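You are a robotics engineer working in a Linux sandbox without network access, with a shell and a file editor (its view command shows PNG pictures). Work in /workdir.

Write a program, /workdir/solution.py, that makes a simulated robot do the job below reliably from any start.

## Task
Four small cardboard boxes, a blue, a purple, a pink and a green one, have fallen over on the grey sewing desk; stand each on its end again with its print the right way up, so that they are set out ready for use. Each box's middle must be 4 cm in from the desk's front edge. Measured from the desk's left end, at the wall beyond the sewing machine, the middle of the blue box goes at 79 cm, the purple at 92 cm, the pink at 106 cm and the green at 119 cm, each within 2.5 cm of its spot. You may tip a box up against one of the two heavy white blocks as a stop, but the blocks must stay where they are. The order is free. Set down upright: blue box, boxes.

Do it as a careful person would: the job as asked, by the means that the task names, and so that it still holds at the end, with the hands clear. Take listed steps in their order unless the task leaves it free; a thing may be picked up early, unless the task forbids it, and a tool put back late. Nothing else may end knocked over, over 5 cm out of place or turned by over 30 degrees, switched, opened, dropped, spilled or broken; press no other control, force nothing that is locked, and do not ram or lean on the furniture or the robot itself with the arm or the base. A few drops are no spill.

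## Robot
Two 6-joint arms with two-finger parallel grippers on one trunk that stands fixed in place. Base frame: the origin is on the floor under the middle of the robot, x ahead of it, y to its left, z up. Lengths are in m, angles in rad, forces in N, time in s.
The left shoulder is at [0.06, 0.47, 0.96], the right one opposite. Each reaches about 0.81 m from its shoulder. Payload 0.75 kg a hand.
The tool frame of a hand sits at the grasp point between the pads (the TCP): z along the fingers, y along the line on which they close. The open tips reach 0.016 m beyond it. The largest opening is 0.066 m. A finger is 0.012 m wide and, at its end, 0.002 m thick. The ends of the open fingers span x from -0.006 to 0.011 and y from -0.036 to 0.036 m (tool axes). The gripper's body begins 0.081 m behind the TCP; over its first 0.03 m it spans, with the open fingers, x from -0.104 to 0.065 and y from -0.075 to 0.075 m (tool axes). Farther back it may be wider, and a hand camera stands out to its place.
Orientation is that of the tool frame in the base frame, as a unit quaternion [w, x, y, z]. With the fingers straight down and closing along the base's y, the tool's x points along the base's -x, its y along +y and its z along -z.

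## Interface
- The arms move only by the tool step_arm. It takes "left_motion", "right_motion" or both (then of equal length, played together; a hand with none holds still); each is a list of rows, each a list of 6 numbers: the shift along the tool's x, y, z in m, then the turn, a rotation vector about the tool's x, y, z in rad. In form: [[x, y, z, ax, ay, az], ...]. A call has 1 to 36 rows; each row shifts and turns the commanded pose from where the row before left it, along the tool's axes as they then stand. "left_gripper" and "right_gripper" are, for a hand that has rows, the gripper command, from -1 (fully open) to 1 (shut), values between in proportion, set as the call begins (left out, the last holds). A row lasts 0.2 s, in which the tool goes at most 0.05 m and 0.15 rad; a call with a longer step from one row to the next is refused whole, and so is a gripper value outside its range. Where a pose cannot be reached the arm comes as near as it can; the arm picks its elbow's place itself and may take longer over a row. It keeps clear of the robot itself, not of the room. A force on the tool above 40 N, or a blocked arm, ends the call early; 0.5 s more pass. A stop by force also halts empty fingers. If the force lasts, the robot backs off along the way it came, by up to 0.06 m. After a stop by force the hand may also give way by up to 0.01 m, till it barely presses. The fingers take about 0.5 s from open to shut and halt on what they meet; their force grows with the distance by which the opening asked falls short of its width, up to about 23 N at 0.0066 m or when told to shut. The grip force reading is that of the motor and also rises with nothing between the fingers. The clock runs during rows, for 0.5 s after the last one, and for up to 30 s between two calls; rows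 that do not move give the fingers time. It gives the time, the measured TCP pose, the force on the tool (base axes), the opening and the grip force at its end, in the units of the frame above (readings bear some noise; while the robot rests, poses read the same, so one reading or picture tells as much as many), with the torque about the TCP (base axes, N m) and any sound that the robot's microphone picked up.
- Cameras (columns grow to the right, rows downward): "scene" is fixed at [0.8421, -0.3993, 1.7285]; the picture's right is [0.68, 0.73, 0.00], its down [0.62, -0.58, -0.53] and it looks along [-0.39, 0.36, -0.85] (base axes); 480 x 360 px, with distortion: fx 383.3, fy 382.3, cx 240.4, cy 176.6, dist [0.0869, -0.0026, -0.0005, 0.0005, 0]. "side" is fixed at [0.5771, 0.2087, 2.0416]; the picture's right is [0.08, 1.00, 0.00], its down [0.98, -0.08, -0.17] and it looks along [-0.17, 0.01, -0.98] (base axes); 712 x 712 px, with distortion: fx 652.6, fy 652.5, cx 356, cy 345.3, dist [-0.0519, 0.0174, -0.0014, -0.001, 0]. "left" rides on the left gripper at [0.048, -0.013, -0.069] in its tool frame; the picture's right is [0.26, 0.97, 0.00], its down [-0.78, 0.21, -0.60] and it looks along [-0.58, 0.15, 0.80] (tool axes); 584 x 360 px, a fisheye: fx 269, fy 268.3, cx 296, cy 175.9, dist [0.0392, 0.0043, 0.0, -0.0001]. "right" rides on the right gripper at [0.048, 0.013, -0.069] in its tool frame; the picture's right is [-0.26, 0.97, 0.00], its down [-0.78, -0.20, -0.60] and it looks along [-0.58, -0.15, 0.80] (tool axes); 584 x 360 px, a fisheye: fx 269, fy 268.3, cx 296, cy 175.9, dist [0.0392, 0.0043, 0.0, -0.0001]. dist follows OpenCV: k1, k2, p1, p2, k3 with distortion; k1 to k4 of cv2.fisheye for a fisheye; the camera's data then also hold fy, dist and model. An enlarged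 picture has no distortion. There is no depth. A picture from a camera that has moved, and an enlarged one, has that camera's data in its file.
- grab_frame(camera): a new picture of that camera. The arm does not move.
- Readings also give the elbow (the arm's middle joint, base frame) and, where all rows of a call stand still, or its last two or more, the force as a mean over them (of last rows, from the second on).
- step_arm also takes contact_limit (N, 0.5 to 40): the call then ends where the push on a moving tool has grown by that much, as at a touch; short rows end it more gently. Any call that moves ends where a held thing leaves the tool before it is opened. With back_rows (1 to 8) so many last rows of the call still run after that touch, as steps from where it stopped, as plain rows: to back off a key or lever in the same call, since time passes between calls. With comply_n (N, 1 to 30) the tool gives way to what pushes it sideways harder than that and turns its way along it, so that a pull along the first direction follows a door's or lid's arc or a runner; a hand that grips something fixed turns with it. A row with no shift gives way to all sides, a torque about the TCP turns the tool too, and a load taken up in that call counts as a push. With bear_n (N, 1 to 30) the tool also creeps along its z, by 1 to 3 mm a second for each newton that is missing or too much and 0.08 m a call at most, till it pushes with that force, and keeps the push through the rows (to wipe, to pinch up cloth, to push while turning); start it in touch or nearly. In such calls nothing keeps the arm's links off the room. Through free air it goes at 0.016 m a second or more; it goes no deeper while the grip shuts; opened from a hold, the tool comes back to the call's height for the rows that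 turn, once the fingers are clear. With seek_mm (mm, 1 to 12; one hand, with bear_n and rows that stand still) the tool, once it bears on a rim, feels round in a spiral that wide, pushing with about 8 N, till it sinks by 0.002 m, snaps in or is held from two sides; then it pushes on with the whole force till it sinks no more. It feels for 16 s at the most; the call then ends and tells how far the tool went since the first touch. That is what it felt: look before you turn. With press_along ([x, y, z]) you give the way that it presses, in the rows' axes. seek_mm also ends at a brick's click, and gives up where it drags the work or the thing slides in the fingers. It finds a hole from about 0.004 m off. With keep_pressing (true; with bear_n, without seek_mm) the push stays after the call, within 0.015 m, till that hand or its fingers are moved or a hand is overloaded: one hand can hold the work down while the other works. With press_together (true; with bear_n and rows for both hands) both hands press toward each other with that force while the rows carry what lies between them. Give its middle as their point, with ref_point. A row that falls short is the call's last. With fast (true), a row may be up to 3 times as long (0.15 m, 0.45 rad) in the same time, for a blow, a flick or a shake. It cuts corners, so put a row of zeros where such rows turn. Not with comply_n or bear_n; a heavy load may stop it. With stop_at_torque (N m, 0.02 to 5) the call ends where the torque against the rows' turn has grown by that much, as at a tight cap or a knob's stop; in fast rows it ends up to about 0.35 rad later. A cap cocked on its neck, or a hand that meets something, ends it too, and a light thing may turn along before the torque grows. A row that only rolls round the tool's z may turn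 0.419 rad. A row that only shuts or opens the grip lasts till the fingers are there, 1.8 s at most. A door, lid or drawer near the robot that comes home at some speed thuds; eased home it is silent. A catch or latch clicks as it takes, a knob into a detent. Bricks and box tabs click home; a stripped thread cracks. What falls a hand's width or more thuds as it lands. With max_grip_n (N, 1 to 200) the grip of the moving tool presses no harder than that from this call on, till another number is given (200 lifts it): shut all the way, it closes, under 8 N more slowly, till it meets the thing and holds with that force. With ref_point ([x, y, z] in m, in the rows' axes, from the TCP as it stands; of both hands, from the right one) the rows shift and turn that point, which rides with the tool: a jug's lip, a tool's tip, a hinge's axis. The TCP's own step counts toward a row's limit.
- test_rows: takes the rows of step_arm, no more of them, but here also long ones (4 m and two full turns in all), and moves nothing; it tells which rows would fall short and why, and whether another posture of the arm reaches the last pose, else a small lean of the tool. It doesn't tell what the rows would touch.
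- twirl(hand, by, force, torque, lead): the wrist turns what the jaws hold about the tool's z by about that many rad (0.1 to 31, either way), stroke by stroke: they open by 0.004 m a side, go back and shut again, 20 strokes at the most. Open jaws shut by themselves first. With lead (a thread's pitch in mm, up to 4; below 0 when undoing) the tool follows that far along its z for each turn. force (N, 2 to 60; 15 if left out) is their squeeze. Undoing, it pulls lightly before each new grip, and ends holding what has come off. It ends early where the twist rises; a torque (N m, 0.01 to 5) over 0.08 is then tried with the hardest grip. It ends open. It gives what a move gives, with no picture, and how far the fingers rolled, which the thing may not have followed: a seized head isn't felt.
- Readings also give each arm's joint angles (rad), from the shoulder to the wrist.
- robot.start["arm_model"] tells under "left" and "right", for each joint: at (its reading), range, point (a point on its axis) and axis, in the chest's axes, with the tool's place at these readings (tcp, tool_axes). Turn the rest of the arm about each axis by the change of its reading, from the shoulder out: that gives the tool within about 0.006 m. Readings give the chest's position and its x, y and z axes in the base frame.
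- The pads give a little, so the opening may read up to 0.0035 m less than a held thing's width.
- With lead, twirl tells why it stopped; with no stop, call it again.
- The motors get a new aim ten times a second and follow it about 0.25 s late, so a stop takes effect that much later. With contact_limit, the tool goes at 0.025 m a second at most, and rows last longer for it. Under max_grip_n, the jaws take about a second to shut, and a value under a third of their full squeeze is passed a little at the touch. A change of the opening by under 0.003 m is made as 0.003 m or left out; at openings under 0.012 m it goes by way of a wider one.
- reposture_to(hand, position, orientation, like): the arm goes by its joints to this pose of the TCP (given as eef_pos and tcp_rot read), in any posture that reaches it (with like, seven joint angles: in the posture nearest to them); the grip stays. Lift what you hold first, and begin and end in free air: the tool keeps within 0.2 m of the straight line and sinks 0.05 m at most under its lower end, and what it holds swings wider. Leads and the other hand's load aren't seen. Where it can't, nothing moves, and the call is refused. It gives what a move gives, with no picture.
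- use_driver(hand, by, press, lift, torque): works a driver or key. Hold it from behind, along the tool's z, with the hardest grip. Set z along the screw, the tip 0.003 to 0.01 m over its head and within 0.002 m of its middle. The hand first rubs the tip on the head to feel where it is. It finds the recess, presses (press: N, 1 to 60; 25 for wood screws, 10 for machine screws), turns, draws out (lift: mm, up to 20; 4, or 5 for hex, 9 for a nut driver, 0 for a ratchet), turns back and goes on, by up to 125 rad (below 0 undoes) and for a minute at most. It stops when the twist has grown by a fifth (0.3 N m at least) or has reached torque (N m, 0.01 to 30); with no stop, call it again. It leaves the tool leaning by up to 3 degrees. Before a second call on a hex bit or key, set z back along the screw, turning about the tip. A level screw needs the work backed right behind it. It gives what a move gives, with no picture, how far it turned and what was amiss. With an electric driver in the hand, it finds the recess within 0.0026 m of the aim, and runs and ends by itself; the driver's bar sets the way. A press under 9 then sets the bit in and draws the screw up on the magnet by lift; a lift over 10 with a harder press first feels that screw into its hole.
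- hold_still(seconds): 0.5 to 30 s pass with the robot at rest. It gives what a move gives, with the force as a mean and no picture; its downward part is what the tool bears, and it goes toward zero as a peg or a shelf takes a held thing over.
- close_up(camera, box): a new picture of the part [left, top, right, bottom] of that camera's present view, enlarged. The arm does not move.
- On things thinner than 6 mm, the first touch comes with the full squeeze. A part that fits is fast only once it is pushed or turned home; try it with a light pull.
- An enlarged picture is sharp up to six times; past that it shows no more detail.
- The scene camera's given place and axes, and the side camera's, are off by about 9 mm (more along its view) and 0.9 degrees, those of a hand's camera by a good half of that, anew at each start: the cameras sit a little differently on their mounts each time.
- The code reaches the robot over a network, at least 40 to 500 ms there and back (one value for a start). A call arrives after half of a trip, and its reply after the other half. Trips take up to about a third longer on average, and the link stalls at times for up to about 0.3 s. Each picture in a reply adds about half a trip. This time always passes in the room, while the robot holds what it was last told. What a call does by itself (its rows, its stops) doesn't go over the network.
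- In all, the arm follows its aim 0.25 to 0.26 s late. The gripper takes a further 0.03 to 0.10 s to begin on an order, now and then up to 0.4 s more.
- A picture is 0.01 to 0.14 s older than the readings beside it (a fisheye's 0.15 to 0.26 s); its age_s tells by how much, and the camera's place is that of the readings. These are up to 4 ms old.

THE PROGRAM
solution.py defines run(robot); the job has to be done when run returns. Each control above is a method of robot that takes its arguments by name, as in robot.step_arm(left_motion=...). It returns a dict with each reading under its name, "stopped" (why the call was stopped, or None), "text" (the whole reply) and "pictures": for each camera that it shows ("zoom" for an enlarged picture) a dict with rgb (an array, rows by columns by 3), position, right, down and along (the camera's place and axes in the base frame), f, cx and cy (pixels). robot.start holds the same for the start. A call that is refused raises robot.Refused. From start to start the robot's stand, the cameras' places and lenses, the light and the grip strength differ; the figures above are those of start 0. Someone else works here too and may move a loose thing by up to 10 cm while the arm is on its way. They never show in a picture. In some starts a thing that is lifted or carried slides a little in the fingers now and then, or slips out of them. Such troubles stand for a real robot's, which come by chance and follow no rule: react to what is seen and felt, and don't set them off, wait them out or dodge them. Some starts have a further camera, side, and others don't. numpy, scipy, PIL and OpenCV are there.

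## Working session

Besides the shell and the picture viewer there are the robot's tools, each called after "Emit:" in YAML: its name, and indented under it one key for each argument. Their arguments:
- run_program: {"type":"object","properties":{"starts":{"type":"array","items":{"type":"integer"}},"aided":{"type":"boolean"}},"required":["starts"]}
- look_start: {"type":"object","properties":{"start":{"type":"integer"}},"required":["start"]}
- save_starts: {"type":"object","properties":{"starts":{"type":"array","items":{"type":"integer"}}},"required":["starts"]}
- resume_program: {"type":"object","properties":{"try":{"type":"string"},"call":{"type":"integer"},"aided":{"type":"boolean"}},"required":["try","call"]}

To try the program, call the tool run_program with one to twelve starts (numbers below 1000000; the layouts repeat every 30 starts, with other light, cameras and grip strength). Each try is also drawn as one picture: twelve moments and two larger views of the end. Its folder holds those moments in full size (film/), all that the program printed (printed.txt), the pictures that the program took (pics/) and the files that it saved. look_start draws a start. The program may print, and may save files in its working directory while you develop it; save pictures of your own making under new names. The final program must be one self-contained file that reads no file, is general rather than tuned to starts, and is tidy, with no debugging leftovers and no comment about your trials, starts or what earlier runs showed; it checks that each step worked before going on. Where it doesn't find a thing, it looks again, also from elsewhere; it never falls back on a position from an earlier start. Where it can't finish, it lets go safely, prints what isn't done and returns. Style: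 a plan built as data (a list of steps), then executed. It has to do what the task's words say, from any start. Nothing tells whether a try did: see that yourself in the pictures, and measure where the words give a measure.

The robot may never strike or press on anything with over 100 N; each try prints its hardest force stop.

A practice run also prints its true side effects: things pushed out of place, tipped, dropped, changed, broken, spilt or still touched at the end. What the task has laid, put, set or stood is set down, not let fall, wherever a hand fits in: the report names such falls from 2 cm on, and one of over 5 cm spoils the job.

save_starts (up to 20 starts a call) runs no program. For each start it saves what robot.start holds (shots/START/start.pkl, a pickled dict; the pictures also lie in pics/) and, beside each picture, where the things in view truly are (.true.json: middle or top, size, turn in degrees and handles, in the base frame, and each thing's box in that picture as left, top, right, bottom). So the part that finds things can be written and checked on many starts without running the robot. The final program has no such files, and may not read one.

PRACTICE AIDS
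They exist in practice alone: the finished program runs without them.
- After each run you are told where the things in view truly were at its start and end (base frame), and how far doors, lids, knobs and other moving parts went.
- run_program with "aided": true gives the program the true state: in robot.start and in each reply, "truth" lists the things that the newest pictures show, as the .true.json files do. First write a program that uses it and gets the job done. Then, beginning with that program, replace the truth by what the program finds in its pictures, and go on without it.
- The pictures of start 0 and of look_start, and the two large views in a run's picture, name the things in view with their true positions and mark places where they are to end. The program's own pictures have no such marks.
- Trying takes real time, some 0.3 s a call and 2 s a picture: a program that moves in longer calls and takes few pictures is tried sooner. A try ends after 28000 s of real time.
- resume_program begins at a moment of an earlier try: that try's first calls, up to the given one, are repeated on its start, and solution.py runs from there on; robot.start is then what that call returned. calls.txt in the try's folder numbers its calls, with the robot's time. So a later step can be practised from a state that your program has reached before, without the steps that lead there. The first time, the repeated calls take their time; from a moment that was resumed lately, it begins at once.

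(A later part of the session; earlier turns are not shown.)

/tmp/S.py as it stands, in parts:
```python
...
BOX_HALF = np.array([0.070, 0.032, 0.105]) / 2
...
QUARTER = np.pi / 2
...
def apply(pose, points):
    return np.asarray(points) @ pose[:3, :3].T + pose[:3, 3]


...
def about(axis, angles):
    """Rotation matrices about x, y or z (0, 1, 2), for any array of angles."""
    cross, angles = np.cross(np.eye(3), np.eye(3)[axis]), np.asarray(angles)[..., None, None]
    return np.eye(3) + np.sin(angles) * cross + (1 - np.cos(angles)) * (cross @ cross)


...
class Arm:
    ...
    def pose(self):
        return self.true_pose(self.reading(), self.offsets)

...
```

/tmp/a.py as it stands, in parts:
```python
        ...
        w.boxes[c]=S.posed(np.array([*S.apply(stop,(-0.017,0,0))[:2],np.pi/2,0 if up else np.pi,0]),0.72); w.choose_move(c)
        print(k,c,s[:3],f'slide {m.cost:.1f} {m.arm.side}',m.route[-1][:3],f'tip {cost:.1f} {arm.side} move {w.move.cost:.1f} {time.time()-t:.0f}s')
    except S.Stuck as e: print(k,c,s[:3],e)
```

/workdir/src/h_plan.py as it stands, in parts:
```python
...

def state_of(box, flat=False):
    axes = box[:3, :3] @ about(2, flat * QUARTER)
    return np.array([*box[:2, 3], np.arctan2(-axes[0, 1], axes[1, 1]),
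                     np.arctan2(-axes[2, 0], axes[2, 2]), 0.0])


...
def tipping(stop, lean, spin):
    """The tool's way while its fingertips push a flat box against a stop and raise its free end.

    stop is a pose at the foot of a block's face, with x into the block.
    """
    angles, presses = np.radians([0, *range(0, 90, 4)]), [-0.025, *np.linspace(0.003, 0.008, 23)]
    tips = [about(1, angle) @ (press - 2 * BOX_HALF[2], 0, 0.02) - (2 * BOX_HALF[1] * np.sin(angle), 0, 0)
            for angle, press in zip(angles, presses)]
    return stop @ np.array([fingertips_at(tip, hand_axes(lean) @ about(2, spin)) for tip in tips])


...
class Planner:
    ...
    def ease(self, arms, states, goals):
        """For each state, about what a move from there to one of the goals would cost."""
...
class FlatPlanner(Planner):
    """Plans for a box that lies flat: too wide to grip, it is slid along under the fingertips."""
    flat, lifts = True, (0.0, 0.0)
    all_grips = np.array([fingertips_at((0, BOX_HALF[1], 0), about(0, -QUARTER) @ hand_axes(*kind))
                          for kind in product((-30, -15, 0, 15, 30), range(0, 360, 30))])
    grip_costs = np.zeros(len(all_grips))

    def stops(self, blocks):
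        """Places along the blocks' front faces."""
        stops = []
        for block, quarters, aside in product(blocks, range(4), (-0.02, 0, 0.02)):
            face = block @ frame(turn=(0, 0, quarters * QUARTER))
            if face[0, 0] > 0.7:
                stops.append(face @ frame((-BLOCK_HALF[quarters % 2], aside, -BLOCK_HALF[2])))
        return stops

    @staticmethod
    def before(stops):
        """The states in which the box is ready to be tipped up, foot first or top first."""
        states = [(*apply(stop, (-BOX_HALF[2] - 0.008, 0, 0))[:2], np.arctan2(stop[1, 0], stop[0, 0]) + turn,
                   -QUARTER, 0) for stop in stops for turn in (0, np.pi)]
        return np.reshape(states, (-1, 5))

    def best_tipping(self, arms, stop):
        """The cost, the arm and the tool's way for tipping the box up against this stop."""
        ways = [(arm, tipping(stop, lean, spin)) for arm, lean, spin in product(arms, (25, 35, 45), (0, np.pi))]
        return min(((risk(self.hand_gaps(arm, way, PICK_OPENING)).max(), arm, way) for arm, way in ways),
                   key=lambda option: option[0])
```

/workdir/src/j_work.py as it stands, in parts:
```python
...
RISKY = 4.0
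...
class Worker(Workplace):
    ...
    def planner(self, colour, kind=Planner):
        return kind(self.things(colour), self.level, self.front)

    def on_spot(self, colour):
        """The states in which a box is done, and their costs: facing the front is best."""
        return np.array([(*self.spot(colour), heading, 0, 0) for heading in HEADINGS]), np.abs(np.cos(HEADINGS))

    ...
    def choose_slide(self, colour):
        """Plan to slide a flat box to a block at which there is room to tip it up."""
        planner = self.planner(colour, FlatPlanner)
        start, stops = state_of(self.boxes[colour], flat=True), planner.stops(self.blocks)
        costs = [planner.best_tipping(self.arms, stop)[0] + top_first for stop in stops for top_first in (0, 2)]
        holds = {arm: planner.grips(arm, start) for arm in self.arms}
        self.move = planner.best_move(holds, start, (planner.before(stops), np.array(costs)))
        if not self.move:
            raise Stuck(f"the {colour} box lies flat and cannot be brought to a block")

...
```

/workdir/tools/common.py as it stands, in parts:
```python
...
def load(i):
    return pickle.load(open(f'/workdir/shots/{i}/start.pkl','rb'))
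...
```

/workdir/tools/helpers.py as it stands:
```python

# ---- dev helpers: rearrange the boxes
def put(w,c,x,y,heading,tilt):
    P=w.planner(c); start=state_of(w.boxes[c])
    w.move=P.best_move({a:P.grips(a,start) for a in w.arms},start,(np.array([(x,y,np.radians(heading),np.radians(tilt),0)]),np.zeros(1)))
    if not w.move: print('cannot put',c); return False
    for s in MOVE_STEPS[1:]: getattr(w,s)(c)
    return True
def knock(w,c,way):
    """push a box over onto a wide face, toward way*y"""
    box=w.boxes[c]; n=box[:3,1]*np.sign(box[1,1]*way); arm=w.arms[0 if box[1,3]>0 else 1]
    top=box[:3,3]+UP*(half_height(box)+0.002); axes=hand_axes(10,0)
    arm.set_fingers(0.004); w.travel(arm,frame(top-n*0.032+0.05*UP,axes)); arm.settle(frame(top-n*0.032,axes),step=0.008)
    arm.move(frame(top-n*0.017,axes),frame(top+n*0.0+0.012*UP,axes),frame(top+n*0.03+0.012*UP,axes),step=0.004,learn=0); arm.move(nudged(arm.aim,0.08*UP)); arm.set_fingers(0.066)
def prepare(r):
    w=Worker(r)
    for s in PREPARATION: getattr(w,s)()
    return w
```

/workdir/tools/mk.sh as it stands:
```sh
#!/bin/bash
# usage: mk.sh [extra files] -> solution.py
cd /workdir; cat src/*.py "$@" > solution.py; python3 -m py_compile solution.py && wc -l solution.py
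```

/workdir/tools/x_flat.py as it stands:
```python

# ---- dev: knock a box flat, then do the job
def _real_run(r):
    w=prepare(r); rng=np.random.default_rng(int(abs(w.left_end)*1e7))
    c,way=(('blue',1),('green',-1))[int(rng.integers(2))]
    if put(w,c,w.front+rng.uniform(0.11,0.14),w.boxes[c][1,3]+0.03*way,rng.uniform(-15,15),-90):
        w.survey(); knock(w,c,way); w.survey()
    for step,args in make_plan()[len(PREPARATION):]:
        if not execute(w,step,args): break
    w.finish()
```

```bash
cd /workdir && python3 - <<'E'
import re
p='src/h_plan.py'; s=open(p).read()
s=s.replace("[-0.025, *np.linspace(0.003, 0.008, 23)]","[-0.017, *np.linspace(0.003, 0.008, 23)]")
s=s.replace("product(arms, (25, 35, 45), (0, np.pi))]","product(arms, (35, 24, 12), (0, np.pi))]")
s=s.replace('''    def best_tipping(self, arms, stop):''','''    @staticmethod
    def after(stops):
        """The states in which the box stands once it is tipped up, upright or upside down."""
        return np.reshape([(*apply(stop, (-BOX_HALF[1] - 0.002, 0, 0))[:2], heading_of(stop) + QUARTER, tilt, 0)
                           for stop in stops for tilt in (0, np.pi)], (-1, 5))

    def best_tipping(self, arms, stop):''')
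s=s.replace('''        states = [(*apply(stop, (-BOX_HALF[2] - 0.008, 0, 0))[:2], np.arctan2(stop[1, 0], stop[0, 0]) + turn,
                   -QUARTER, 0) for stop in stops for turn in (0, np.pi)]
        return np.reshape(states, (-1, 5))''','''        return np.reshape([(*apply(stop, (-BOX_HALF[2] - 0.006, 0, 0))[:2], heading_of(stop) + turn, -QUARTER, 0)
                           for stop in stops for turn in (0, np.pi)], (-1, 5))''')
s=s.replace('''def state_of(box, flat=False):
    axes = box[:3, :3] @ about(2, flat * QUARTER)
    return np.array([*box[:2, 3], np.arctan2(-axes[0, 1], axes[1, 1]),
                     np.arctan2(-axes[2, 0], axes[2, 2]), 0.0])''','''def heading_of(pose):
    return np.arctan2(-pose[0, 1], pose[1, 1])


def state_of(box, flat=False):
    axes = box[:3, :3] @ about(2, flat * QUARTER)
    return np.array([*box[:2, 3], heading_of(axes), np.arctan2(-axes[2, 0], axes[2, 2]), 0.0])''')
open(p,'w').write(s)
p='src/j_work.py'; s=open(p).read()
s=s.replace('''        costs = [planner.best_tipping(self.arms, stop)[0] + top_first for stop in stops for top_first in (0, 2)]
''','''        costs = np.repeat([planner.best_tipping(self.arms, stop)[0] for stop in stops], 2)
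        costs += np.minimum(self.planner(colour).ease(self.arms, planner.after(stops), self.on_spot(colour)), RISKY)
''').replace("(planner.before(stops), np.array(costs))","(planner.before(stops), costs)")
open(p,'w').write(s)
E
tools/mk.sh tools/rec.py && sed -i "s/{arm.side} move/{arm.side} lean {np.degrees(np.arccos(-tools[0,2,2])):.0f} move/" /tmp/a.py && OMP_NUM_THREADS=1 timeout 550 python3 /tmp/a.py
```

```text
1641 solution.py
0 blue [ 0.469  0.222 -2.754] slide 3.4 left [0.551 0.17  0.   ] tip 0.5 left lean 12 move 2.1 9s
1 purple [0.415 0.148 0.262] slide 2.8 left [0.501 0.15  0.   ] tip 0.1 left lean 12 move 2.1 9s
2 green [ 0.461 -0.162 -2.984] slide 3.5 right [ 0.501 -0.12  -0.   ] tip 0.5 right lean 12 move 2.2 11s
3 pink [ 0.5   -0.076  1.378] slide 5.8 right [ 0.551 -0.07   0.   ] tip 0.8 right lean 35 move 3.4 11s
4 blue [0.355 0.294 0.249] slide 3.4 left [0.501 0.17  0.   ] tip 0.5 left lean 12 move 2.1 9s
5 purple [ 0.372  0.061 -2.83 ] slide 3.1 left [0.501 0.1   0.   ] tip 0.1 left lean 24 move 2.1 10s
6 green [ 0.466 -0.164  2.983] the green box lies flat and cannot be brought to a block
7 pink [0.467 0.002 0.903] slide 3.5 right [ 0.501 -0.07   0.   ] tip 0.3 right lean 24 move 2.2 7s
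8 blue [ 0.426  0.187 -2.189] slide 3.3 left [0.501 0.12  0.   ] tip 0.5 left lean 12 move 2.1 9s
9 purple [ 0.481  0.123 -1.139] slide 2.9 left [0.551 0.17  0.   ] tip 0.1 left lean 12 move 2.1 6s
10 green [ 0.398 -0.103  2.604] slide 3.8 right [ 0.501 -0.07   0.   ] tip 0.9 right lean 12 move 2.2 6s
11 pink [ 0.38  -0.061 -1.069] slide 2.9 right [ 0.501 -0.1    0.   ] tip 0.1 right lean 24 move 2.1 8s
```

```bash
cd /workdir && tools/mk.sh tools/rec.py tools/trace.py tools/helpers.py tools/x_flat.py
```

```text
1724 solution.py
```

Emit:
run_program:
  starts: [21,22,23]
  aided: true

```text
start 21: the program ran to its end; ended at 820 s after 445 calls; force stops 0; side effects: none; picture: runs/018_start21/film.png
truly, at the start (base frame, m): fabric dye box middle [0.487, 0.126, 0.755], turned 92.0 degrees; desk front top [0.42, 0.18, 0.72], turned -90.0 degrees; fabric dye box middle [0.489, -0.13, 0.755], turned 88.0 degrees; fabric dye box middle [0.49, 0.07, 0.755], turned 159.0 degrees; colour sheets box middle [0.49, -0.07, 0.755], turned -167.0 degrees; salt block middle [0.59, 0.1, 0.75], turned -90.0 degrees; salt block middle [0.59, -0.1, 0.75], turned -90.0 degrees; clothes peg middle [0.585, 0.179, 0.725], turned -74.0 degrees; clothes peg jaw middle [0.594, 0.18, 0.725], turned to -0.0 degrees (shut 0.0, open 18.0)
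truly, at the end (base frame, m): fabric dye box middle [0.329, 0.2, 0.772], turned 90.0 degrees; desk front top [0.42, 0.18, 0.72], turned -90.0 degrees; fabric dye box middle [0.551, -0.119, 0.736], turned -89.0 degrees; fabric dye box middle [0.332, 0.066, 0.772], turned 90.0 degrees; colour sheets box middle [0.332, -0.07, 0.772], turned -90.0 degrees
truly, parts that move: clothes peg jaw turns from 0 (shut) to 18 (open) degrees: -0 at the start, -0 to -0 on the way, -0 at the end; clothes peg jaw turns from 0 (shut) to 18 (open) degrees: -0 at the start, -0 to -0 on the way, -0 at the end; right sewing drawer slides from 0 (shut) to 360 (open) mm: 0 at the start, 0 to 0 on the way, 0 at the end; clothes peg jaw turns from 0 (shut) to 18 (open) degrees: -0 at the start, -0 to -0 on the way, -0 at the end; clothes peg jaw turns from 0 (shut) to 18 (open) degrees: -0 at the start, -0 to -0 on the way, -0 at the end; contact plate of the iron dock slides from 0 (shut) to 4 (open) mm: -0 at the start, -0 to -0 on the way, -0 at the end; stitch dial turns from 0 (shut) to 180 (open) degrees: 0 at the start, 0 to 0 on the way, 0 at the end; clutch dial turns from 0 (shut) to 90 (open) degrees: 0 at the start, 0 to 0 on the way, 0 at the end
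the green box lies flat and cannot be brought to a block
not done: green

start 22: the program ran to its end; ended at 858 s after 454 calls; force stops 0; side effects: none; picture: runs/018_start22/film.png
truly, at the start (base frame, m): fabric dye box middle [0.487, 0.126, 0.755], turned 92.0 degrees; desk front top [0.42, 0.18, 0.72], turned -90.0 degrees; fabric dye box middle [0.489, -0.13, 0.755], turned 88.0 degrees; fabric dye box middle [0.49, 0.07, 0.755], turned 159.0 degrees; colour sheets box middle [0.49, -0.07, 0.755], turned -167.0 degrees; salt block middle [0.59, -0.1, 0.75], turned -90.0 degrees
truly, at the end (base frame, m): fabric dye box middle [0.333, 0.2, 0.772], turned 91.0 degrees; desk front top [0.42, 0.18, 0.72], turned -90.0 degrees; fabric dye box middle [0.551, -0.125, 0.736], turned -90.0 degrees; fabric dye box middle [0.331, 0.066, 0.772], turned 90.0 degrees; colour sheets box middle [0.33, -0.069, 0.772], turned -89.0 degrees
truly, parts that move: clothes peg jaw turns from 0 (shut) to 18 (open) degrees: -0 at the start, -0 to -0 on the way, -0 at the end; right sewing drawer slides from 0 (shut) to 360 (open) mm: 0 at the start, 0 to 0 on the way, 0 at the end; clothes peg jaw turns from 0 (shut) to 18 (open) degrees: -0 at the start, -0 to -0 on the way, -0 at the end; clothes peg jaw turns from 0 (shut) to 18 (open) degrees: -0 at the start, -0 to -0 on the way, -0 at the end; contact plate of the iron dock slides from 0 (shut) to 4 (open) mm: -0 at the start, -0 to -0 on the way, -0 at the end; stitch dial turns from 0 (shut) to 180 (open) degrees: 0 at the start, 0 to 0 on the way, 0 at the end; clutch dial turns from 0 (shut) to 90 (open) degrees: 0 at the start, 0 to 0 on the way, 0 at the end; sewing machine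 switch turns from 0 (shut) to 50 (open) degrees: -0 at the start, -0 to -0 on the way, -0 at the end
the green box lies flat and cannot be brought to a block
not done: green

start 23: the program ran to its end; ended at 766 s after 454 calls; force stops 0; side effects: salt block was pushed out of place; picture: runs/018_start23/film.png
truly, at the start (base frame, m): fabric dye box middle [0.487, 0.126, 0.755], turned 92.0 degrees; desk front top [0.42, 0.18, 0.72], turned -90.0 degrees; fabric dye box middle [0.489, -0.13, 0.755], turned 88.0 degrees; fabric dye box middle [0.49, 0.07, 0.755], turned 159.0 degrees; colour sheets box middle [0.49, -0.07, 0.755], turned -167.0 degrees
truly, at the end (base frame, m): fabric dye box middle [0.565, 0.12, 0.736], turned 89.0 degrees; desk front top [0.42, 0.18, 0.72], turned -90.0 degrees; fabric dye box middle [0.33, -0.2, 0.772], turned -90.0 degrees; fabric dye box middle [0.332, 0.067, 0.772], turned 89.0 degrees; colour sheets box middle [0.33, -0.07, 0.772], turned -90.0 degrees
truly, parts that move: clothes peg jaw turns from 0 (shut) to 18 (open) degrees: -0 at the start, -0 to -0 on the way, -0 at the end; right sewing drawer slides from 0 (shut) to 360 (open) mm: 0 at the start, 0 to 0 on the way, 0 at the end; clothes peg jaw turns from 0 (shut) to 18 (open) degrees: -0 at the start, -0 to -0 on the way, -0 at the end; clothes peg jaw turns from 0 (shut) to 18 (open) degrees: -0 at the start, -0 to -0 on the way, -0 at the end; contact plate of the iron dock slides from 0 (shut) to 4 (open) mm: -0 at the start, -0 to -0 on the way, -0 at the end; stitch dial turns from 0 (shut) to 180 (open) degrees: 0 at the start, 0 to 0 on the way, 0 at the end; clutch dial turns from 0 (shut) to 90 (open) degrees: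 0 at the start, 0 to 0 on the way, 0 at the end; sewing machine switch turns from 0 (shut) to 50 (open) degrees: -0 at the start, -0 to -0 on the way, -0 at the end
the blue box lies flat and cannot be brought to a block
not done: blue
```

```bash
cd /workdir && for s in 21 23; do echo == $s; grep -n -E "choose_slide|slide|tip_up|TROUBLE|best_move|find_blocks|others" runs/018_start$s/notes.txt | cut -c1-170 | tail -32; done
```

```text
== 21
379:[328] tip_up  cpu 0.7
385:[335] find_blocks [array([0.591, 0.101]), array([ 0.61 , -0.097])] cpu 0.7
396:[338] best_of green 0.92 tip_up green cpu 0.1
399:[341] others 0.97/1.0 0.98/1.0 0.96/1.0 0.88/0.6 0.95/1.0 0.94/1.0 0.94/1.0 0.92/0.6
400:[342] best_of green 0.92 tip_up green cpu 0.1
405:[346] tip_up  cpu 0.6
411:[353] find_blocks [array([0.591, 0.101]), array([ 0.614, -0.097])] cpu 0.8
418:[356] best_of green 0.92 tip_up green cpu 0.1
421:[359] others 0.97/1.0 0.98/1.0 0.96/1.0 0.88/0.6 0.95/1.0 0.94/1.0 0.94/1.0 0.92/0.6
422:[360] best_of green 0.92 tip_up green cpu 0.1
428:[365] tip_up  cpu 0.7
434:[372] find_blocks [array([0.591, 0.101]), array([ 0.618, -0.097])] cpu 0.9
441:[375] best_of green 0.92 tip_up green cpu 0.1
444:[378] others 0.97/1.0 0.98/1.0 0.96/1.0 0.88/0.6 0.95/1.0 0.94/1.0 0.94/1.0 0.92/0.6
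445:[379] best_of green 0.92 tip_up green cpu 0.1
450:[383] tip_up  cpu 0.7
456:[390] find_blocks [array([0.591, 0.101]), array([ 0.621, -0.097])] cpu 0.8
463:[393] best_of green 0.92 tip_up green cpu 0.1
466:[396] others 0.97/1.0 0.98/1.0 0.97/0.9 0.87/0.7 0.95/1.0 0.94/1.0 0.94/1.0 0.90/0.6
467:[397] best_of green 0.92 tip_up green cpu 0.1
473:[402] tip_up  cpu 0.7
479:[409] find_blocks [array([0.591, 0.101]), array([ 0.624, -0.097])] cpu 0.9
486:[412] best_of green 0.92 tip_up green cpu 0.1
489:[415] others 0.97/1.0 0.98/1.0 0.97/0.9 0.88/0.7 0.95/1.0 0.94/1.0 0.94/1.0 0.90/0.6
490:[416] best_of green 0.92 tip_up green cpu 0.1
495:[420] tip_up  cpu 0.7
501:[427] find_blocks [array([0.591, 0.101]), array([ 0.63 , -0.096])] cpu 0.9
508:[430] best_of green 0.92 tip_up green cpu 0.1
511:[433] others 0.97/1.0 0.98/1.0 0.97/1.0 0.87/0.7 0.95/1.0 0.94/1.0 0.93/1.0 0.90/0.7
512:[434] best_of green 0.92 tip_up green cpu 0.1
517:[438] tip_up  cpu 0.8
523:[445] find_blocks [array([0.591, 0.101]), array([ 0.633, -0.097])] cpu 0.7
== 23
389:[333] tip_up  cpu 0.6
395:[340] find_blocks [array([ 0.586, -0.098]), array([0.616, 0.099])] cpu 0.7
406:[343] best_of blue 0.89 tip_up blue cpu 0.1
409:[346] others 0.99/0.6 0.98/1.0 0.97/1.0 0.97/0.2 0.03/0.1 0.93/0.1 0.95/0.9 0.94/0.7
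410:[347] best_of blue 0.91 tip_up blue cpu 0.1
418:[354] tip_up  cpu 0.7
424:[361] find_blocks [array([ 0.586, -0.098]), array([0.618, 0.097])] cpu 0.7
431:[364] best_of blue 0.89 tip_up blue cpu 0.1
435:[368] others 0.99/0.5 0.98/1.0 0.97/1.0 0.95/0.6 0.01/0.0 0.94/0.2 0.95/0.9 0.93/0.7
436:[369] best_of blue 0.90 tip_up blue cpu 0.1
441:[373] tip_up  cpu 0.7
447:[380] find_blocks [array([ 0.586, -0.098]), array([0.622, 0.097])] cpu 0.6
454:[383] best_of blue 0.90 tip_up blue cpu 0.1
458:[387] others 0.99/0.5 0.98/1.0 0.97/1.0 0.96/0.6 0.01/0.0 0.95/0.2 0.95/0.9 0.94/0.7
459:[388] best_of blue 0.89 tip_up blue cpu 0.1
464:[392] tip_up  cpu 0.7
470:[399] find_blocks [array([ 0.586, -0.098]), array([0.626, 0.097])] cpu 0.7
477:[402] best_of blue 0.90 tip_up blue cpu 0.1
480:[405] others 0.99/0.5 0.98/1.0 0.97/1.0 0.96/0.6 0.01/0.0 0.95/0.1 0.95/0.9 0.94/0.7
481:[406] best_of blue 0.90 tip_up blue cpu 0.1
486:[410] tip_up  cpu 0.7
492:[417] find_blocks [array([ 0.586, -0.098]), array([0.632, 0.096])] cpu 0.7
499:[420] best_of blue 0.90 tip_up blue cpu 0.1
502:[423] others 0.99/0.5 0.98/1.0 0.97/1.0 0.94/0.6 0.02/0.1 0.95/0.1 0.95/0.9 0.93/0.8
503:[424] best_of blue 0.90 tip_up blue cpu 0.1
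508:[428] tip_up  cpu 0.7
514:[435] find_blocks [array([ 0.586, -0.098]), array([0.636, 0.097])] cpu 0.7
521:[438] best_of blue 0.90 tip_up blue cpu 0.1
525:[442] others 0.99/0.6 0.98/1.0 0.97/1.0 0.93/0.8 0.00/0.0 0.95/0.5 0.95/0.9 0.90/0.7
526:[443] best_of blue 0.93 tip_up blue cpu 0.1
531:[447] tip_up  cpu 0.8
537:[454] find_blocks [array([ 0.586, -0.098]), array([0.645, 0.096])] cpu 0.7
```

View /workdir/runs/018_start23/film.png

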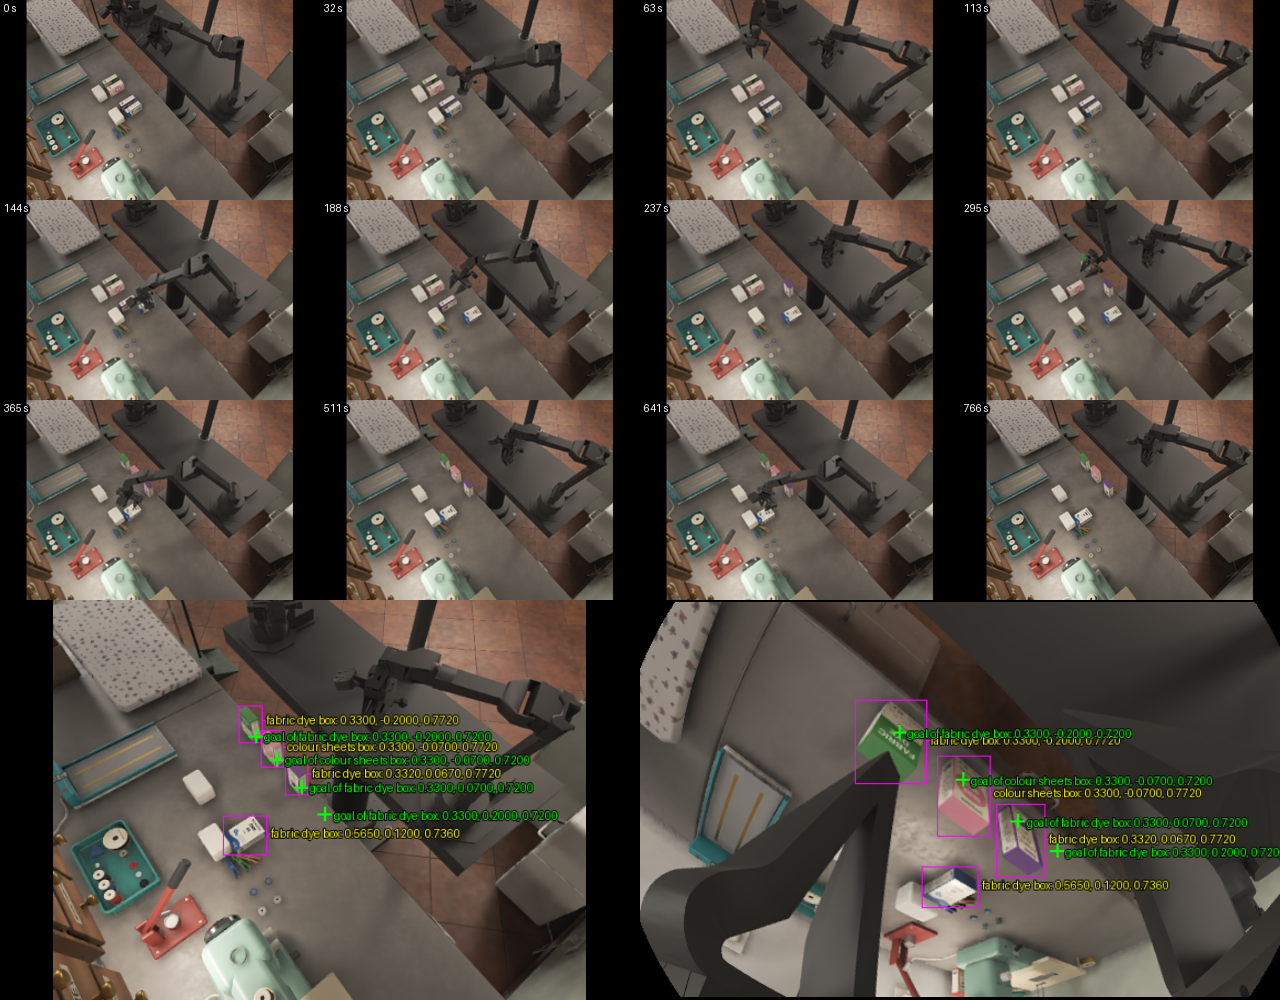

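```bash
cd /workdir && for s in 21 23; do echo == $s; awk '/choose_slide/{f=1} f' runs/018_start$s/notes.txt | grep -v -E "best_of|others|survey|upright" | cut -c1-170 | head -48; done
```

```text
== 21
[188] TROUBLE in choose_slide the green box lies flat and cannot be brought to a block
[188] TROUBLE in stand the green box lies flat and cannot be brought to a block
[188] best_move 0.91 right lean -40->50/23 to [0.334, -0.067, -1.571, 0.0, 0.0] lift 0.015 cpu 0.2
[188] choose_move  cpu 0.2
[190] move right [ 0.43224047 -0.06852069  0.85687861] miss [ 0.8 -0.  -0.8] [-0.2 -0.2 -0.1] F [2.2, 2.7, 5.5] cpu 0.0
[191] confirm pink err [-0.6  1.2 -4.3] yaw -167.0 tilt 90 cpu 0.1
[192] move right [ 0.44567285 -0.06859818  0.8143444 ] miss [ 2.5 -1.   1.5] [-0.1 -0.3 -0.1] F [-9.8, -13.0, 5.1] cpu 0.0
[193] move right [ 0.44567285 -0.06859818  0.8143444 ] miss [-0.9 -1.1  0.1] [-0.1  0.3 -0. ] F [-8.3, -11.3, 5.3] cpu 0.0
[196] confirm pink err [-0.8  1.3 -4.3] yaw -167.0 tilt 90 cpu 0.1
[197] move right [ 0.44955692 -0.06868205  0.80269082] miss [0.1 0.8 1. ] [ 0.1 -0.1  0.1] F [-9.9, -13.7, 4.6] cpu 0.0
[198] move right [ 0.45639132 -0.06868577  0.78389479] miss [-0.4 -0.  -0.5] [ 0.3 -0.2 -0. ] F [-9.2, -12.0, 6.4] cpu 0.0
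[200] move right [ 0.46418254 -0.06869001  0.76246731] miss [-0.3 -0.3 -1.1] [ 0.1 -0.   0.2] F [-9.3, -11.7, 7.2] cpu 0.0
[200] reach_for  cpu 0.6
[204] fit_held pink 0.91 moved [ 3.7  0.  -0.8] 0.0 open 0.0312 F 8.3 err [ 0.9  2.7 -5.9] yaw 80.0 tilt 90 mine 90 hand [ 0.7 -0.6  0.5] low -2 cpu 0.2
[204] grip  cpu 0.3
[205] move right [ 0.46722547 -0.06818015  0.78163797] miss [-0.3 -0.2  0.8] [-0.4 -0.  -0.4] F [11.0, 15.3, -10.6] cpu 0.0
[208] fit_held pink 0.91 moved [ 0.4  0.  -0.1] 0.2 open 0.0312 F 8.7 err [ 1.7  2.7 -6.2] yaw -135.0 tilt 90 mine 90 hand [ 1.2 -0.8  1.2] low 15 cpu 0.2
[209] move right [ 0.41589741 -0.08571151  0.81423515] miss [0.4 2.1 2.1] [0.6 0.  0. ] F [12.3, 15.2, -6.6] cpu 0.0
[212] fit_held pink 0.90 moved [0.  0.  0.1] -0.4 open 0.0312 F 8.6 err [ 1.4  2.7 -6.5] yaw -29.0 tilt 59 mine 59 hand [ 2.4 -1.2 -0.1] low 13 cpu 0.2
[213] move right [ 0.36971939 -0.06315092  0.82289093] miss [-0.8  0.9  1.1] [0.6 0.1 0.5] F [15.3, 16.2, -5.5] cpu 0.0
[216] fit_held pink 0.92 moved [-0.2  0.   0.1] 0.3 open 0.0312 F 8.4 err [ 2.2  3.1 -6.9] yaw -54.0 tilt 32 mine 32 hand [ 2.3 -1.5 -1.6] low 12 cpu 0.2
[217] move right [ 0.3341625  -0.08371491  0.80750783] miss [-0.7  1.3  0.9] [ 0.5 -0.1 -0.1] F [10.0, 7.9, -8.7] cpu 0.0
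[220] likeliest_grip  cpu 0.5
[220] fit_held pink 0.83 moved [0.9 0.  2.8] 0.2 open 0.0312 F 8.7 err [ 2.   2.8 -6.5] yaw -90.0 tilt 1 mine 1 hand [ 1.2 -1.  -2.9] low 8 cpu 0.8
[220] carry  cpu 2.0
[221] move right [ 0.33349558 -0.08347329  0.80828659] miss [0.2 0.8 0.5] [ 0.2  0.4 -0.1] F [1.6, 2.0, -9.1] cpu 0.0
[224] likeliest_grip  cpu 0.5
[224] fit_held pink 0.83 moved [0.1 0.  0. ] 0.0 open 0.0312 F 8.5 err [ 2.4  2.7 -6.2] yaw -90.0 tilt 0 mine 0 hand [ 1.5 -1.  -2.7] low 9 cpu 0.8
[225] move right [ 0.33323076 -0.08352855  0.7951602 ] miss [-0.2 -0.  -1.4] [-0.1 -0.3  0.2] F [-9.5, -8.4, 6.5] cpu 0.0
[225] set_down  cpu 1.0
[227] move right [ 0.33358538 -0.10459106  0.84050604] miss [ 0.5  0.4 -0.1] [-0.1  0.1  0. ] F [10.0, 8.8, -9.9] cpu 0.0
[227] release  cpu 0.0
[228] move right [ 0.17 -0.22  1.05] miss [0.8 1.2 0.2] [ 0.2 -0.3  0.2] F [0.6, 1.3, -8.5] cpu 0.0
[230] find_blocks [array([0.593, 0.103]), array([ 0.591, -0.097])] cpu 0.7
      green flat [ 0.416 -0.207] -102 err [ 1.6  3.6 -4.3] yaw -102.0 tilt 90 cpu 1.4
[230] stand  cpu 5.5
[230] stand  cpu 0.0
[230] stand  cpu 0.0
[230] best_move 3.59 right lean 15->15/33 to [0.503, -0.117, 0.0, -1.571, 0.0] lift 0.000 cpu 0.5
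[230] choose_slide  cpu 0.9
[232] move right [ 0.40282036 -0.19589352  0.86230865] miss [-0.2 -1.2 -1.4] [-0.1  0.1  0.2] F [1.6, 2.7, 5.4] cpu 0.0
[233] confirm green err [ 5.   0.2 -4.3] yaw -102.0 tilt 90 cpu 0.2
[234] move right [ 0.41068538 -0.20322658  0.81782157] miss [ 1.3 -0.7 -1. ] [-0.2  0.1  0. ] F [2.7, 4.2, 5.3] cpu 0.0
[237] confirm green err [ 5.2  0.1 -4.3] yaw -102.0 tilt 90 cpu 0.2
[238] move right [ 0.41611073 -0.20806603  0.77108593] miss [-0.5  0.2 -0.4] [-0.   0.1 -0.1] F [1.0, 3.5, 5.5] cpu 0.0
[240] move right [ 0.49892226 -0.11542678  0.75816416] miss [-1.6 -0.9 -6.6] [-0.1  0.2 -0.3] F [-16.2, -15.8, 11.5] cpu 0.0
[241] move right [ 0.49892226 -0.11542678  0.80816416] miss [ 0.5 -0.2  3.5] [ 0.1 -0.4 -0.2] F [-0.2, -0.9, -8.7] cpu 0.0
[241] slide  cpu 0.6
== 23
[100] TROUBLE in choose_slide the blue box lies flat and cannot be brought to a block
[100] TROUBLE in stand the blue box lies flat and cannot be brought to a block
[100] best_move 0.88 left lean -40->50/23 to [0.327, 0.071, 1.571, 0.0, 0.0] lift 0.015 cpu 0.2
[100] choose_move  cpu 0.2
[102] move left [0.42649265 0.07052195 0.86010988] miss [ 1.3 -1.5  3.2] [ 0.2 -0.3  0.2] F [2.1, -4.5, 5.7] cpu 0.0
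[103] confirm purple err [-6.2  0.6 -1.1] yaw 90.0 tilt 90 cpu 0.2
[104] move left [0.43965259 0.07016665 0.81678159] miss [ 1.8 -0.9  2.8] [-0.6 -0.1  0.1] F [-9.5, 13.4, 5.4] cpu 0.0
[105] move left [0.43965259 0.07016665 0.81678159] miss [-1.3 -0.3 -2.2] [ 0.2  0.1 -0. ] F [-1.9, 0.7, -7.4] cpu 0.0
[108] confirm purple err [-5.6  0.  -1.1] yaw 90.0 tilt 90 cpu 0.1
[109] move left [0.4447966  0.07020016 0.80549234] miss [0.2 1.8 1.8] [ 0.1 -0.3 -0.2] F [-9.4, 12.9, 4.3] cpu 0.0
[110] move left [0.4447966  0.07020016 0.80549234] miss [-1.9  2.3 -2.4] [0.4 0.3 0.3] F [8.6, -14.7, -8.8] cpu 0.0
[111] move left [0.4447966  0.07020016 0.80549234] miss [-0.8 -0.3 -1.5] [ 0.   0.1 -0.1] F [10.3, -15.7, -9.1] cpu 0.0
[112] move left [0.45162956 0.07018422 0.78669579] miss [ 2.2 -2.2  2.3] [-0.7 -0.3 -0.1] F [-8.7, 11.8, 5.3] cpu 0.0
[114] move left [0.45941913 0.07016606 0.76526772] miss [ 0.6 -0.8  1.5] [-0.1  0.1  0.2] F [-8.6, 11.6, 5.9] cpu 0.0
[114] reach_for  cpu 0.6
[118] likeliest_grip  cpu 0.5
[118] fit_held purple 0.79 moved [-0.4  0.  -1.4] -0.2 open 0.0311 F 9.3 err [-3.9  1.3 -2.1] yaw 156.0 tilt 91 mine 90 hand [ 3.3 -0.9  1.8] low -0 cpu 0.8
[118] grip  cpu 0.9
[119] move left [0.46208682 0.07045575 0.78072589] miss [ 0.9 -0.  -1.5] [ 0.1 -0.2 -0.3] F [2.7, -5.8, -9.5] cpu 0.0
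[122] likeliest_grip  cpu 0.5
[122] fit_held purple 0.79 moved [-0.1  0.  -0.2] -0.3 open 0.0311 F 8.6 err [-4.3  0.4 -2.1] yaw 141.0 tilt 90 mine 90 hand [ 3.2 -1.1  1.5] low 18 cpu 0.8
[123] move left [0.41541411 0.07511242 0.79974071] miss [ 1.1 -0.3  0.4] [-0.1 -0.2  0. ] F [-2.0, 4.0, -9.0] cpu 0.0
[126] fit_held purple 0.88 moved [-0.2  0.   0.4] 0.4 open 0.0311 F 8.9 err [-3.3  1.  -1.9] yaw 14.0 tilt 75 mine 75 hand [4.2 0.8 1.3] low 16 cpu 0.2
[127] move left [0.36858967 0.09499849 0.81977703] miss [-2.2 -1.9  0.2] [-0.6  1.1 -0.2] F [16.5, -12.3, -6.5] cpu 0.0
[130] fit_held purple 0.89 moved [ 1.2  0.  -0.9] 0.6 open 0.0311 F 8.7 err [-7.  -0.9  1. ] yaw 48.0 tilt 17 mine 17 hand [ 0.8  2.5 -1. ] low 13 cpu 0.1
[131] move left [0.3275     0.08370051 0.80933218] miss [-2.4 -1.2 -0. ] [-0.2  0.3 -0.2] F [11.5, -7.9, -10.9] cpu 0.0
[134] likeliest_grip  cpu 0.4
[134] fit_held purple 0.84 moved [-0.8  0.   6.1] 0.8 open 0.0311 F 8.5 err [-4.   1.5 -1.5] yaw 89.0 tilt 1 mine 1 hand [-0.1  3.1 -3.6] low 4 cpu 0.7
[134] carry  cpu 2.4
[135] move left [0.32763155 0.08013497 0.8140521 ] miss [-1.1 -1.   0.5] [-0.2  0.  -0.2] F [5.7, -3.8, -9.1] cpu 0.0
[138] fit_held purple 0.87 moved [0.4 0.  0.3] 0.3 open 0.0311 F 8.3 err [-3.2  2.1 -2.4] yaw 90.0 tilt 1 mine 0 hand [-0.   3.2 -3.7] low 9 cpu 0.2
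[139] move left [0.32756624 0.08017995 0.80131568] miss [-0.6  2.1 -3.7] [ 0.6  0.3 -0. ] F [-10.3, 10.4, 11.5] cpu 0.0
[139] set_down  cpu 0.3
[141] move left [0.32753801 0.10200876 0.84629903] miss [-1.3  1.9 -0.7] [0.4 0.3 0.2] F [10.0, -10.4, -8.5] cpu 0.0
[141] release  cpu 0.0
[142] move left [0.17 0.22 1.05] miss [ 2.  -1.5  1.3] [-0.6 -0.5  0.1] F [0.6, 0.1, -9.4] cpu 0.0
[144] find_blocks [array([0.585, 0.1  ]), array([ 0.585, -0.098])] cpu 0.7
      pink on its side [ 0.486 -0.069] 1 err [-3.5  0.5 -1.1] yaw -167.0 tilt 90
      green on its side [ 0.486 -0.129] -0 err [-2.9  1.  -1.1] yaw 88.0 tilt 90
      blue flat [0.414 0.217] -95 err [-4.3  0.2 -1.1] yaw 85.0 tilt 90 cpu 1.4
[144] stand  cpu 5.8
[144] best_move 2.06 right lean 40->-50/13 to [0.327, -0.199, -1.571, 0.0, 0.0] lift 0.015 cpu 1.8
[144] choose_move  cpu 1.8
[146] move right [ 0.41547354 -0.12878598  0.86960988] miss [ 0.2 -0.  -1.3] [-0.2  0.1  0.1] F [1.3, 2.4, 6.5] cpu 0.0
[147] confirm green err [-0.8  1.2 -1.1] yaw 88.0 tilt 90 cpu 0.1
[148] move right [ 0.43317351 -0.12872216  0.82802748] miss [1.2 0.4 0.7] [ 0.1 -0.3  0. ] F [-11.1, -10.9, 4.3] cpu 0.0
[151] confirm green err [-0.   1.  -1.1] yaw 88.0 tilt 90 cpu 0.1
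[152] move right [ 0.44134561 -0.12864787  0.80801521] miss [-0.6  0.6 -0.1] [-0.1  0.1  0. ] F [-9.2, -10.7, 5.8] cpu 0.0
```

```bash
cd /workdir && for s in 21 23; do echo == $s; awk '/\] slide /{f=1} f' runs/018_start$s/notes.txt | grep -E "move |flat|blocks|tip_up|slide" | cut -c1-150 | head -24; done; python3 - <<'E'
import sys; sys.path.insert(0,'/workdir/tools')
import pickle,numpy as np
for s in (21,23):
    st,log=pickle.load(open(f'/workdir/runs/018_start{s}/log.pkl','rb'))
    n=0
    for i,(tag,name,k,rep) in enumerate(log):
        if tag.startswith('tip_up') and name=='step_arm':
            t=[t for t in rep.get('truth',[]) if t['name']=='salt block' or abs(t.get('centre',[0,0,0])[2]-0.736)<0.01 and 'box' in t['name']]
            side='left' if 'left_motion' in k else 'right'
            print(s,i,len(k[side+'_motion']),rep[side+'_eef_pos'],[(x['centre'],x.get('tilt')) for x in t]); n+=1
            if n>8: break
E
```

```text
== 21
[241] slide  cpu 0.6
[242] move right [ 0.17 -0.22  1.05] miss [-1.7 -0.9  0.1] [ 0.2  0.1 -0.2] F [5.3, 10.3, 2.8] cpu 0.0
[244] find_blocks [array([0.593, 0.103]), array([ 0.59, -0.1 ])] cpu 0.9
      green flat [ 0.5   -0.117] -45 err [ 2.   3.1 -4.3] yaw -90.0 tilt 90 cpu 1.6
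[246] move right [ 0.42399443 -0.11965781  0.8508119 ] miss [-0.6 -0.7  0. ] [-0.2 -0.  -0.1] F [1.9, 3.1, 6.0] cpu 0.0
[247] best_of green 0.92 tip_up green cpu 0.1
[248] move right [ 0.4317722  -0.12060904  0.80581564] miss [ 1.1  0.1 -0.2] [ 0.1 -0.2  0.3] F [2.4, 2.8, 5.7] cpu 0.0
[251] best_of green 0.92 tip_up green cpu 0.1
[252] move right [ 0.43765671 -0.12104948  0.75106268] miss [1.1 1.2 1.1] [ 0.1 -0.3 -0.4] F [-12.5, -10.7, 5.6] cpu 0.0
[254] move right [ 0.54427876 -0.12104948  0.82870158] miss [ 0.7 -0.4  2. ] [0.2 0.2 0.2] F [-22.7, -17.5, 1.0] cpu 0.0
[255] move right [ 0.54427876 -0.12104948  0.87870158] miss [ 0.4 -0.6  1.6] [0.3 0.3 0.3] F [-2.5, -1.0, -9.5] cpu 0.0
[255] tip_up  cpu 0.7
[256] move right [ 0.17 -0.22  1.05] miss [-1.8  1.   1.2] [-0.2  0.3  0.7] F [6.6, 13.7, 4.7] cpu 0.0
[262] search green at [ 0.45622625 -0.11847358  0.73170935] 0.83 flat [ 0.513 -0.117] -90 cpu 1.9
[262] find_blocks [array([0.591, 0.101]), array([ 0.594, -0.099])] cpu 0.7
      green flat [ 0.513 -0.117] -90 err [ 2.3  2.5 -4.3] yaw -90.0 tilt 90 cpu 6.2
[264] move right [ 0.42789033 -0.1189792   0.8508119 ] miss [-0.3 -0.3  0. ] [0.  0.3 0. ] F [2.2, 2.9, 6.2] cpu 0.0
[265] best_of green 0.91 tip_up green cpu 0.1
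[266] move right [ 0.43564593 -0.12031976  0.80584336] miss [ 0. -0.  0.] [ 0.2 -0.2 -0. ] F [-1.6, 0.5, 5.6] cpu 0.0
[269] best_of green 0.92 tip_up green cpu 0.1
[270] move right [ 0.44162707 -0.12026287  0.75098572] miss [ 1.5 -0.6  1.3] [ 0.2  0.1 -0.2] F [-10.6, -10.7, 5.5] cpu 0.0
[271] move right [ 0.44162707 -0.12026287  0.75098572] miss [-0.  -0.6  1. ] [-0.   0.2 -0.2] F [-6.3, -5.3, 3.2] cpu 0.0
[273] move right [ 0.54824913 -0.12026287  0.82862462] miss [0.1 1.6 0.3] [-0.1 -0.2  0.2] F [-23.5, -17.6, 0.4] cpu 0.0
[274] move right [ 0.54824913 -0.12026287  0.87862462] miss [-1.4  2.1  0.5] [-0.  -0.1  0.3] F [-0.8, -0.8, -9.3] cpu 0.0
== 23
[242] slide  cpu 0.7
[243] move left [0.17 0.22 1.05] miss [-1.1  1.3 -0.7] [0.6 0.2 0. ] F [6.9, -12.1, 5.2] cpu 0.0
[245] find_blocks [array([ 0.586, -0.098]), array([0.585, 0.1  ])] cpu 0.8
      blue flat [0.497 0.124] -43 err [-3.5  0.1 -1.1] yaw 92.0 tilt 90 cpu 1.5
[247] move left [0.41919392 0.12021867 0.85404317] miss [-1.1  1.1 -1.2] [0.1 0.2 0.3] F [2.4, -4.2, 5.3] cpu 0.0
[248] best_of blue 0.80 tip_up blue cpu 0.1
[249] move left [0.42469772 0.12085805 0.80920322] miss [-0.6  1.3 -0.6] [-0.1  0.2 -0. ] F [1.5, -3.8, 6.0] cpu 0.0
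[252] best_of blue 0.91 tip_up blue cpu 0.1
[253] move left [0.4312172  0.12159971 0.75407061] miss [ 1.9 -1.5  1.5] [-0.2 -0.5 -0.2] F [-11.6, 12.4, 5.9] cpu 0.0
[254] move left [0.4312172  0.12159971 0.75407061] miss [-0.8 -0.4  0.6] [ 0.1  0.1 -0.3] F [-9.7, 10.1, 4.5] cpu 0.0
[256] move left [0.53783926 0.12159971 0.83170951] miss [ 2.  -0.6  0.8] [ 0.1 -0.1  0.2] F [-22.8, 16.6, -0.4] cpu 0.0
[257] move left [0.53783926 0.12159971 0.88170951] miss [ 0.7  0.2 -3.1] [0.4 0.3 0.3] F [5.1, -4.3, -6.5] cpu 0.0
[257] tip_up  cpu 0.7
[258] move left [0.17 0.22 1.05] miss [ 0.2 -0.2 -2.1] [0.4 0.  0.4] F [6.6, -11.5, 4.1] cpu 0.0
[264] search blue at [0.50859583 0.12262901 0.73494062] 0.79 flat [0.509 0.123] -91 cpu 2.0
[264] find_blocks [array([ 0.586, -0.098]), array([0.592, 0.101])] cpu 0.8
      blue flat [0.509 0.123] -91 err [-4.   0.8 -1.1] yaw 89.0 tilt 90 cpu 7.3
[266] move left [0.42584155 0.12063613 0.85404317] miss [ 1.9  0.  -1.6] [0.1 0.2 0.2] F [4.0, -5.0, 5.1] cpu 0.0
[267] best_of blue 0.83 tip_up blue cpu 0.1
[268] move left [0.43114127 0.12127032 0.80903046] miss [ 0.1 -1.5  0.5] [-0.2 -0.2 -0.1] F [-0.1, 0.6, 5.1] cpu 0.0
[271] best_of blue 0.91 tip_up blue cpu 0.1
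[272] move left [0.43712335 0.121224   0.75391318] miss [ 1.2 -1.3  1.2] [-0.2  0.2  0.2] F [-10.8, 10.8, 5.4] cpu 0.0
[273] move left [0.43712335 0.121224   0.75391318] miss [0.  0.2 0.9] [ 0.  -0.  -0.3] F [-13.4, 14.5, 3.2] cpu 0.0
[275] move left [0.54374541 0.121224   0.83155208] miss [1.3 0.9 1. ] [ 0.3 -0.4  0.5] F [-23.5, 18.4, 0.0] cpu 0.0
21 244 5 [0.1718, -0.2293, 1.0518] [([0.498, -0.12, 0.736], 90)]
21 245 14 [0.425, -0.1288, 0.8535] [([0.498, -0.12, 0.736], 90), ([0.59, -0.1, 0.75], 0), ([0.59, 0.1, 0.75], 0)]
21 247 4 [0.4312, -0.1304, 0.8088] [([0.498, -0.12, 0.736], 90), ([0.59, -0.1, 0.75], 0), ([0.59, 0.1, 0.75], 0)]
21 251 8 [0.4374, -0.1317, 0.7528] [([0.498, -0.12, 0.736], 90), ([0.59, -0.1, 0.75], 0), ([0.59, 0.1, 0.75], 0)]
21 252 36 [0.5049, -0.131, 0.83] [([0.511, -0.12, 0.736], 90), ([0.594, -0.1, 0.75], 0), ([0.59, 0.1, 0.75], 0)]
21 253 13 [0.543, -0.1309, 0.8298] [([0.511, -0.12, 0.736], 90), ([0.594, -0.1, 0.75], 0), ([0.59, 0.1, 0.75], 0)]
21 254 8 [0.543, -0.1309, 0.8802] [([0.511, -0.12, 0.736], 90), ([0.594, -0.1, 0.75], 0), ([0.59, 0.1, 0.75], 0)]
21 262 5 [0.1713, -0.2316, 1.0499] [([0.511, -0.12, 0.736], 90)]
21 263 14 [0.4286, -0.1286, 0.8535] [([0.511, -0.12, 0.736], 90), ([0.594, -0.1, 0.75], 0), ([0.59, 0.1, 0.75], 0)]
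23 245 5 [0.1737, 0.2137, 1.0501] [([0.501, 0.124, 0.736], 90)]
23 246 14 [0.4244, 0.1149, 0.8558] [([0.501, 0.124, 0.736], 90), ([0.59, 0.1, 0.75], 0), ([0.59, -0.1, 0.75], 0)]
23 248 4 [0.4293, 0.1152, 0.8103] [([0.501, 0.124, 0.736], 90), ([0.59, 0.1, 0.75], 0), ([0.59, -0.1, 0.75], 0)]
23 252 8 [0.4331, 0.1186, 0.753] [([0.501, 0.124, 0.736], 90), ([0.59, 0.1, 0.75], 0), ([0.59, -0.1, 0.75], 0)]
23 253 2 [0.4358, 0.1175, 0.754] [([0.501, 0.124, 0.736], 90), ([0.59, 0.1, 0.75], 0), ([0.59, -0.1, 0.75], 0)]
23 254 36 [0.503, 0.1189, 0.832] [([0.513, 0.122, 0.736], 90), ([0.595, 0.099, 0.75], 0), ([0.59, -0.1, 0.75], 0)]
23 255 13 [0.5407, 0.119, 0.8315] [([0.513, 0.122, 0.736], 90), ([0.595, 0.099, 0.75], 0), ([0.59, -0.1, 0.75], 0)]
23 256 8 [0.5422, 0.1184, 0.8855] [([0.513, 0.122, 0.736], 90), ([0.595, 0.099, 0.75], 0), ([0.59, -0.1, 0.75], 0)]
23 264 5 [0.1725, 0.2167, 1.051] [([0.513, 0.122, 0.736], 90)]
```

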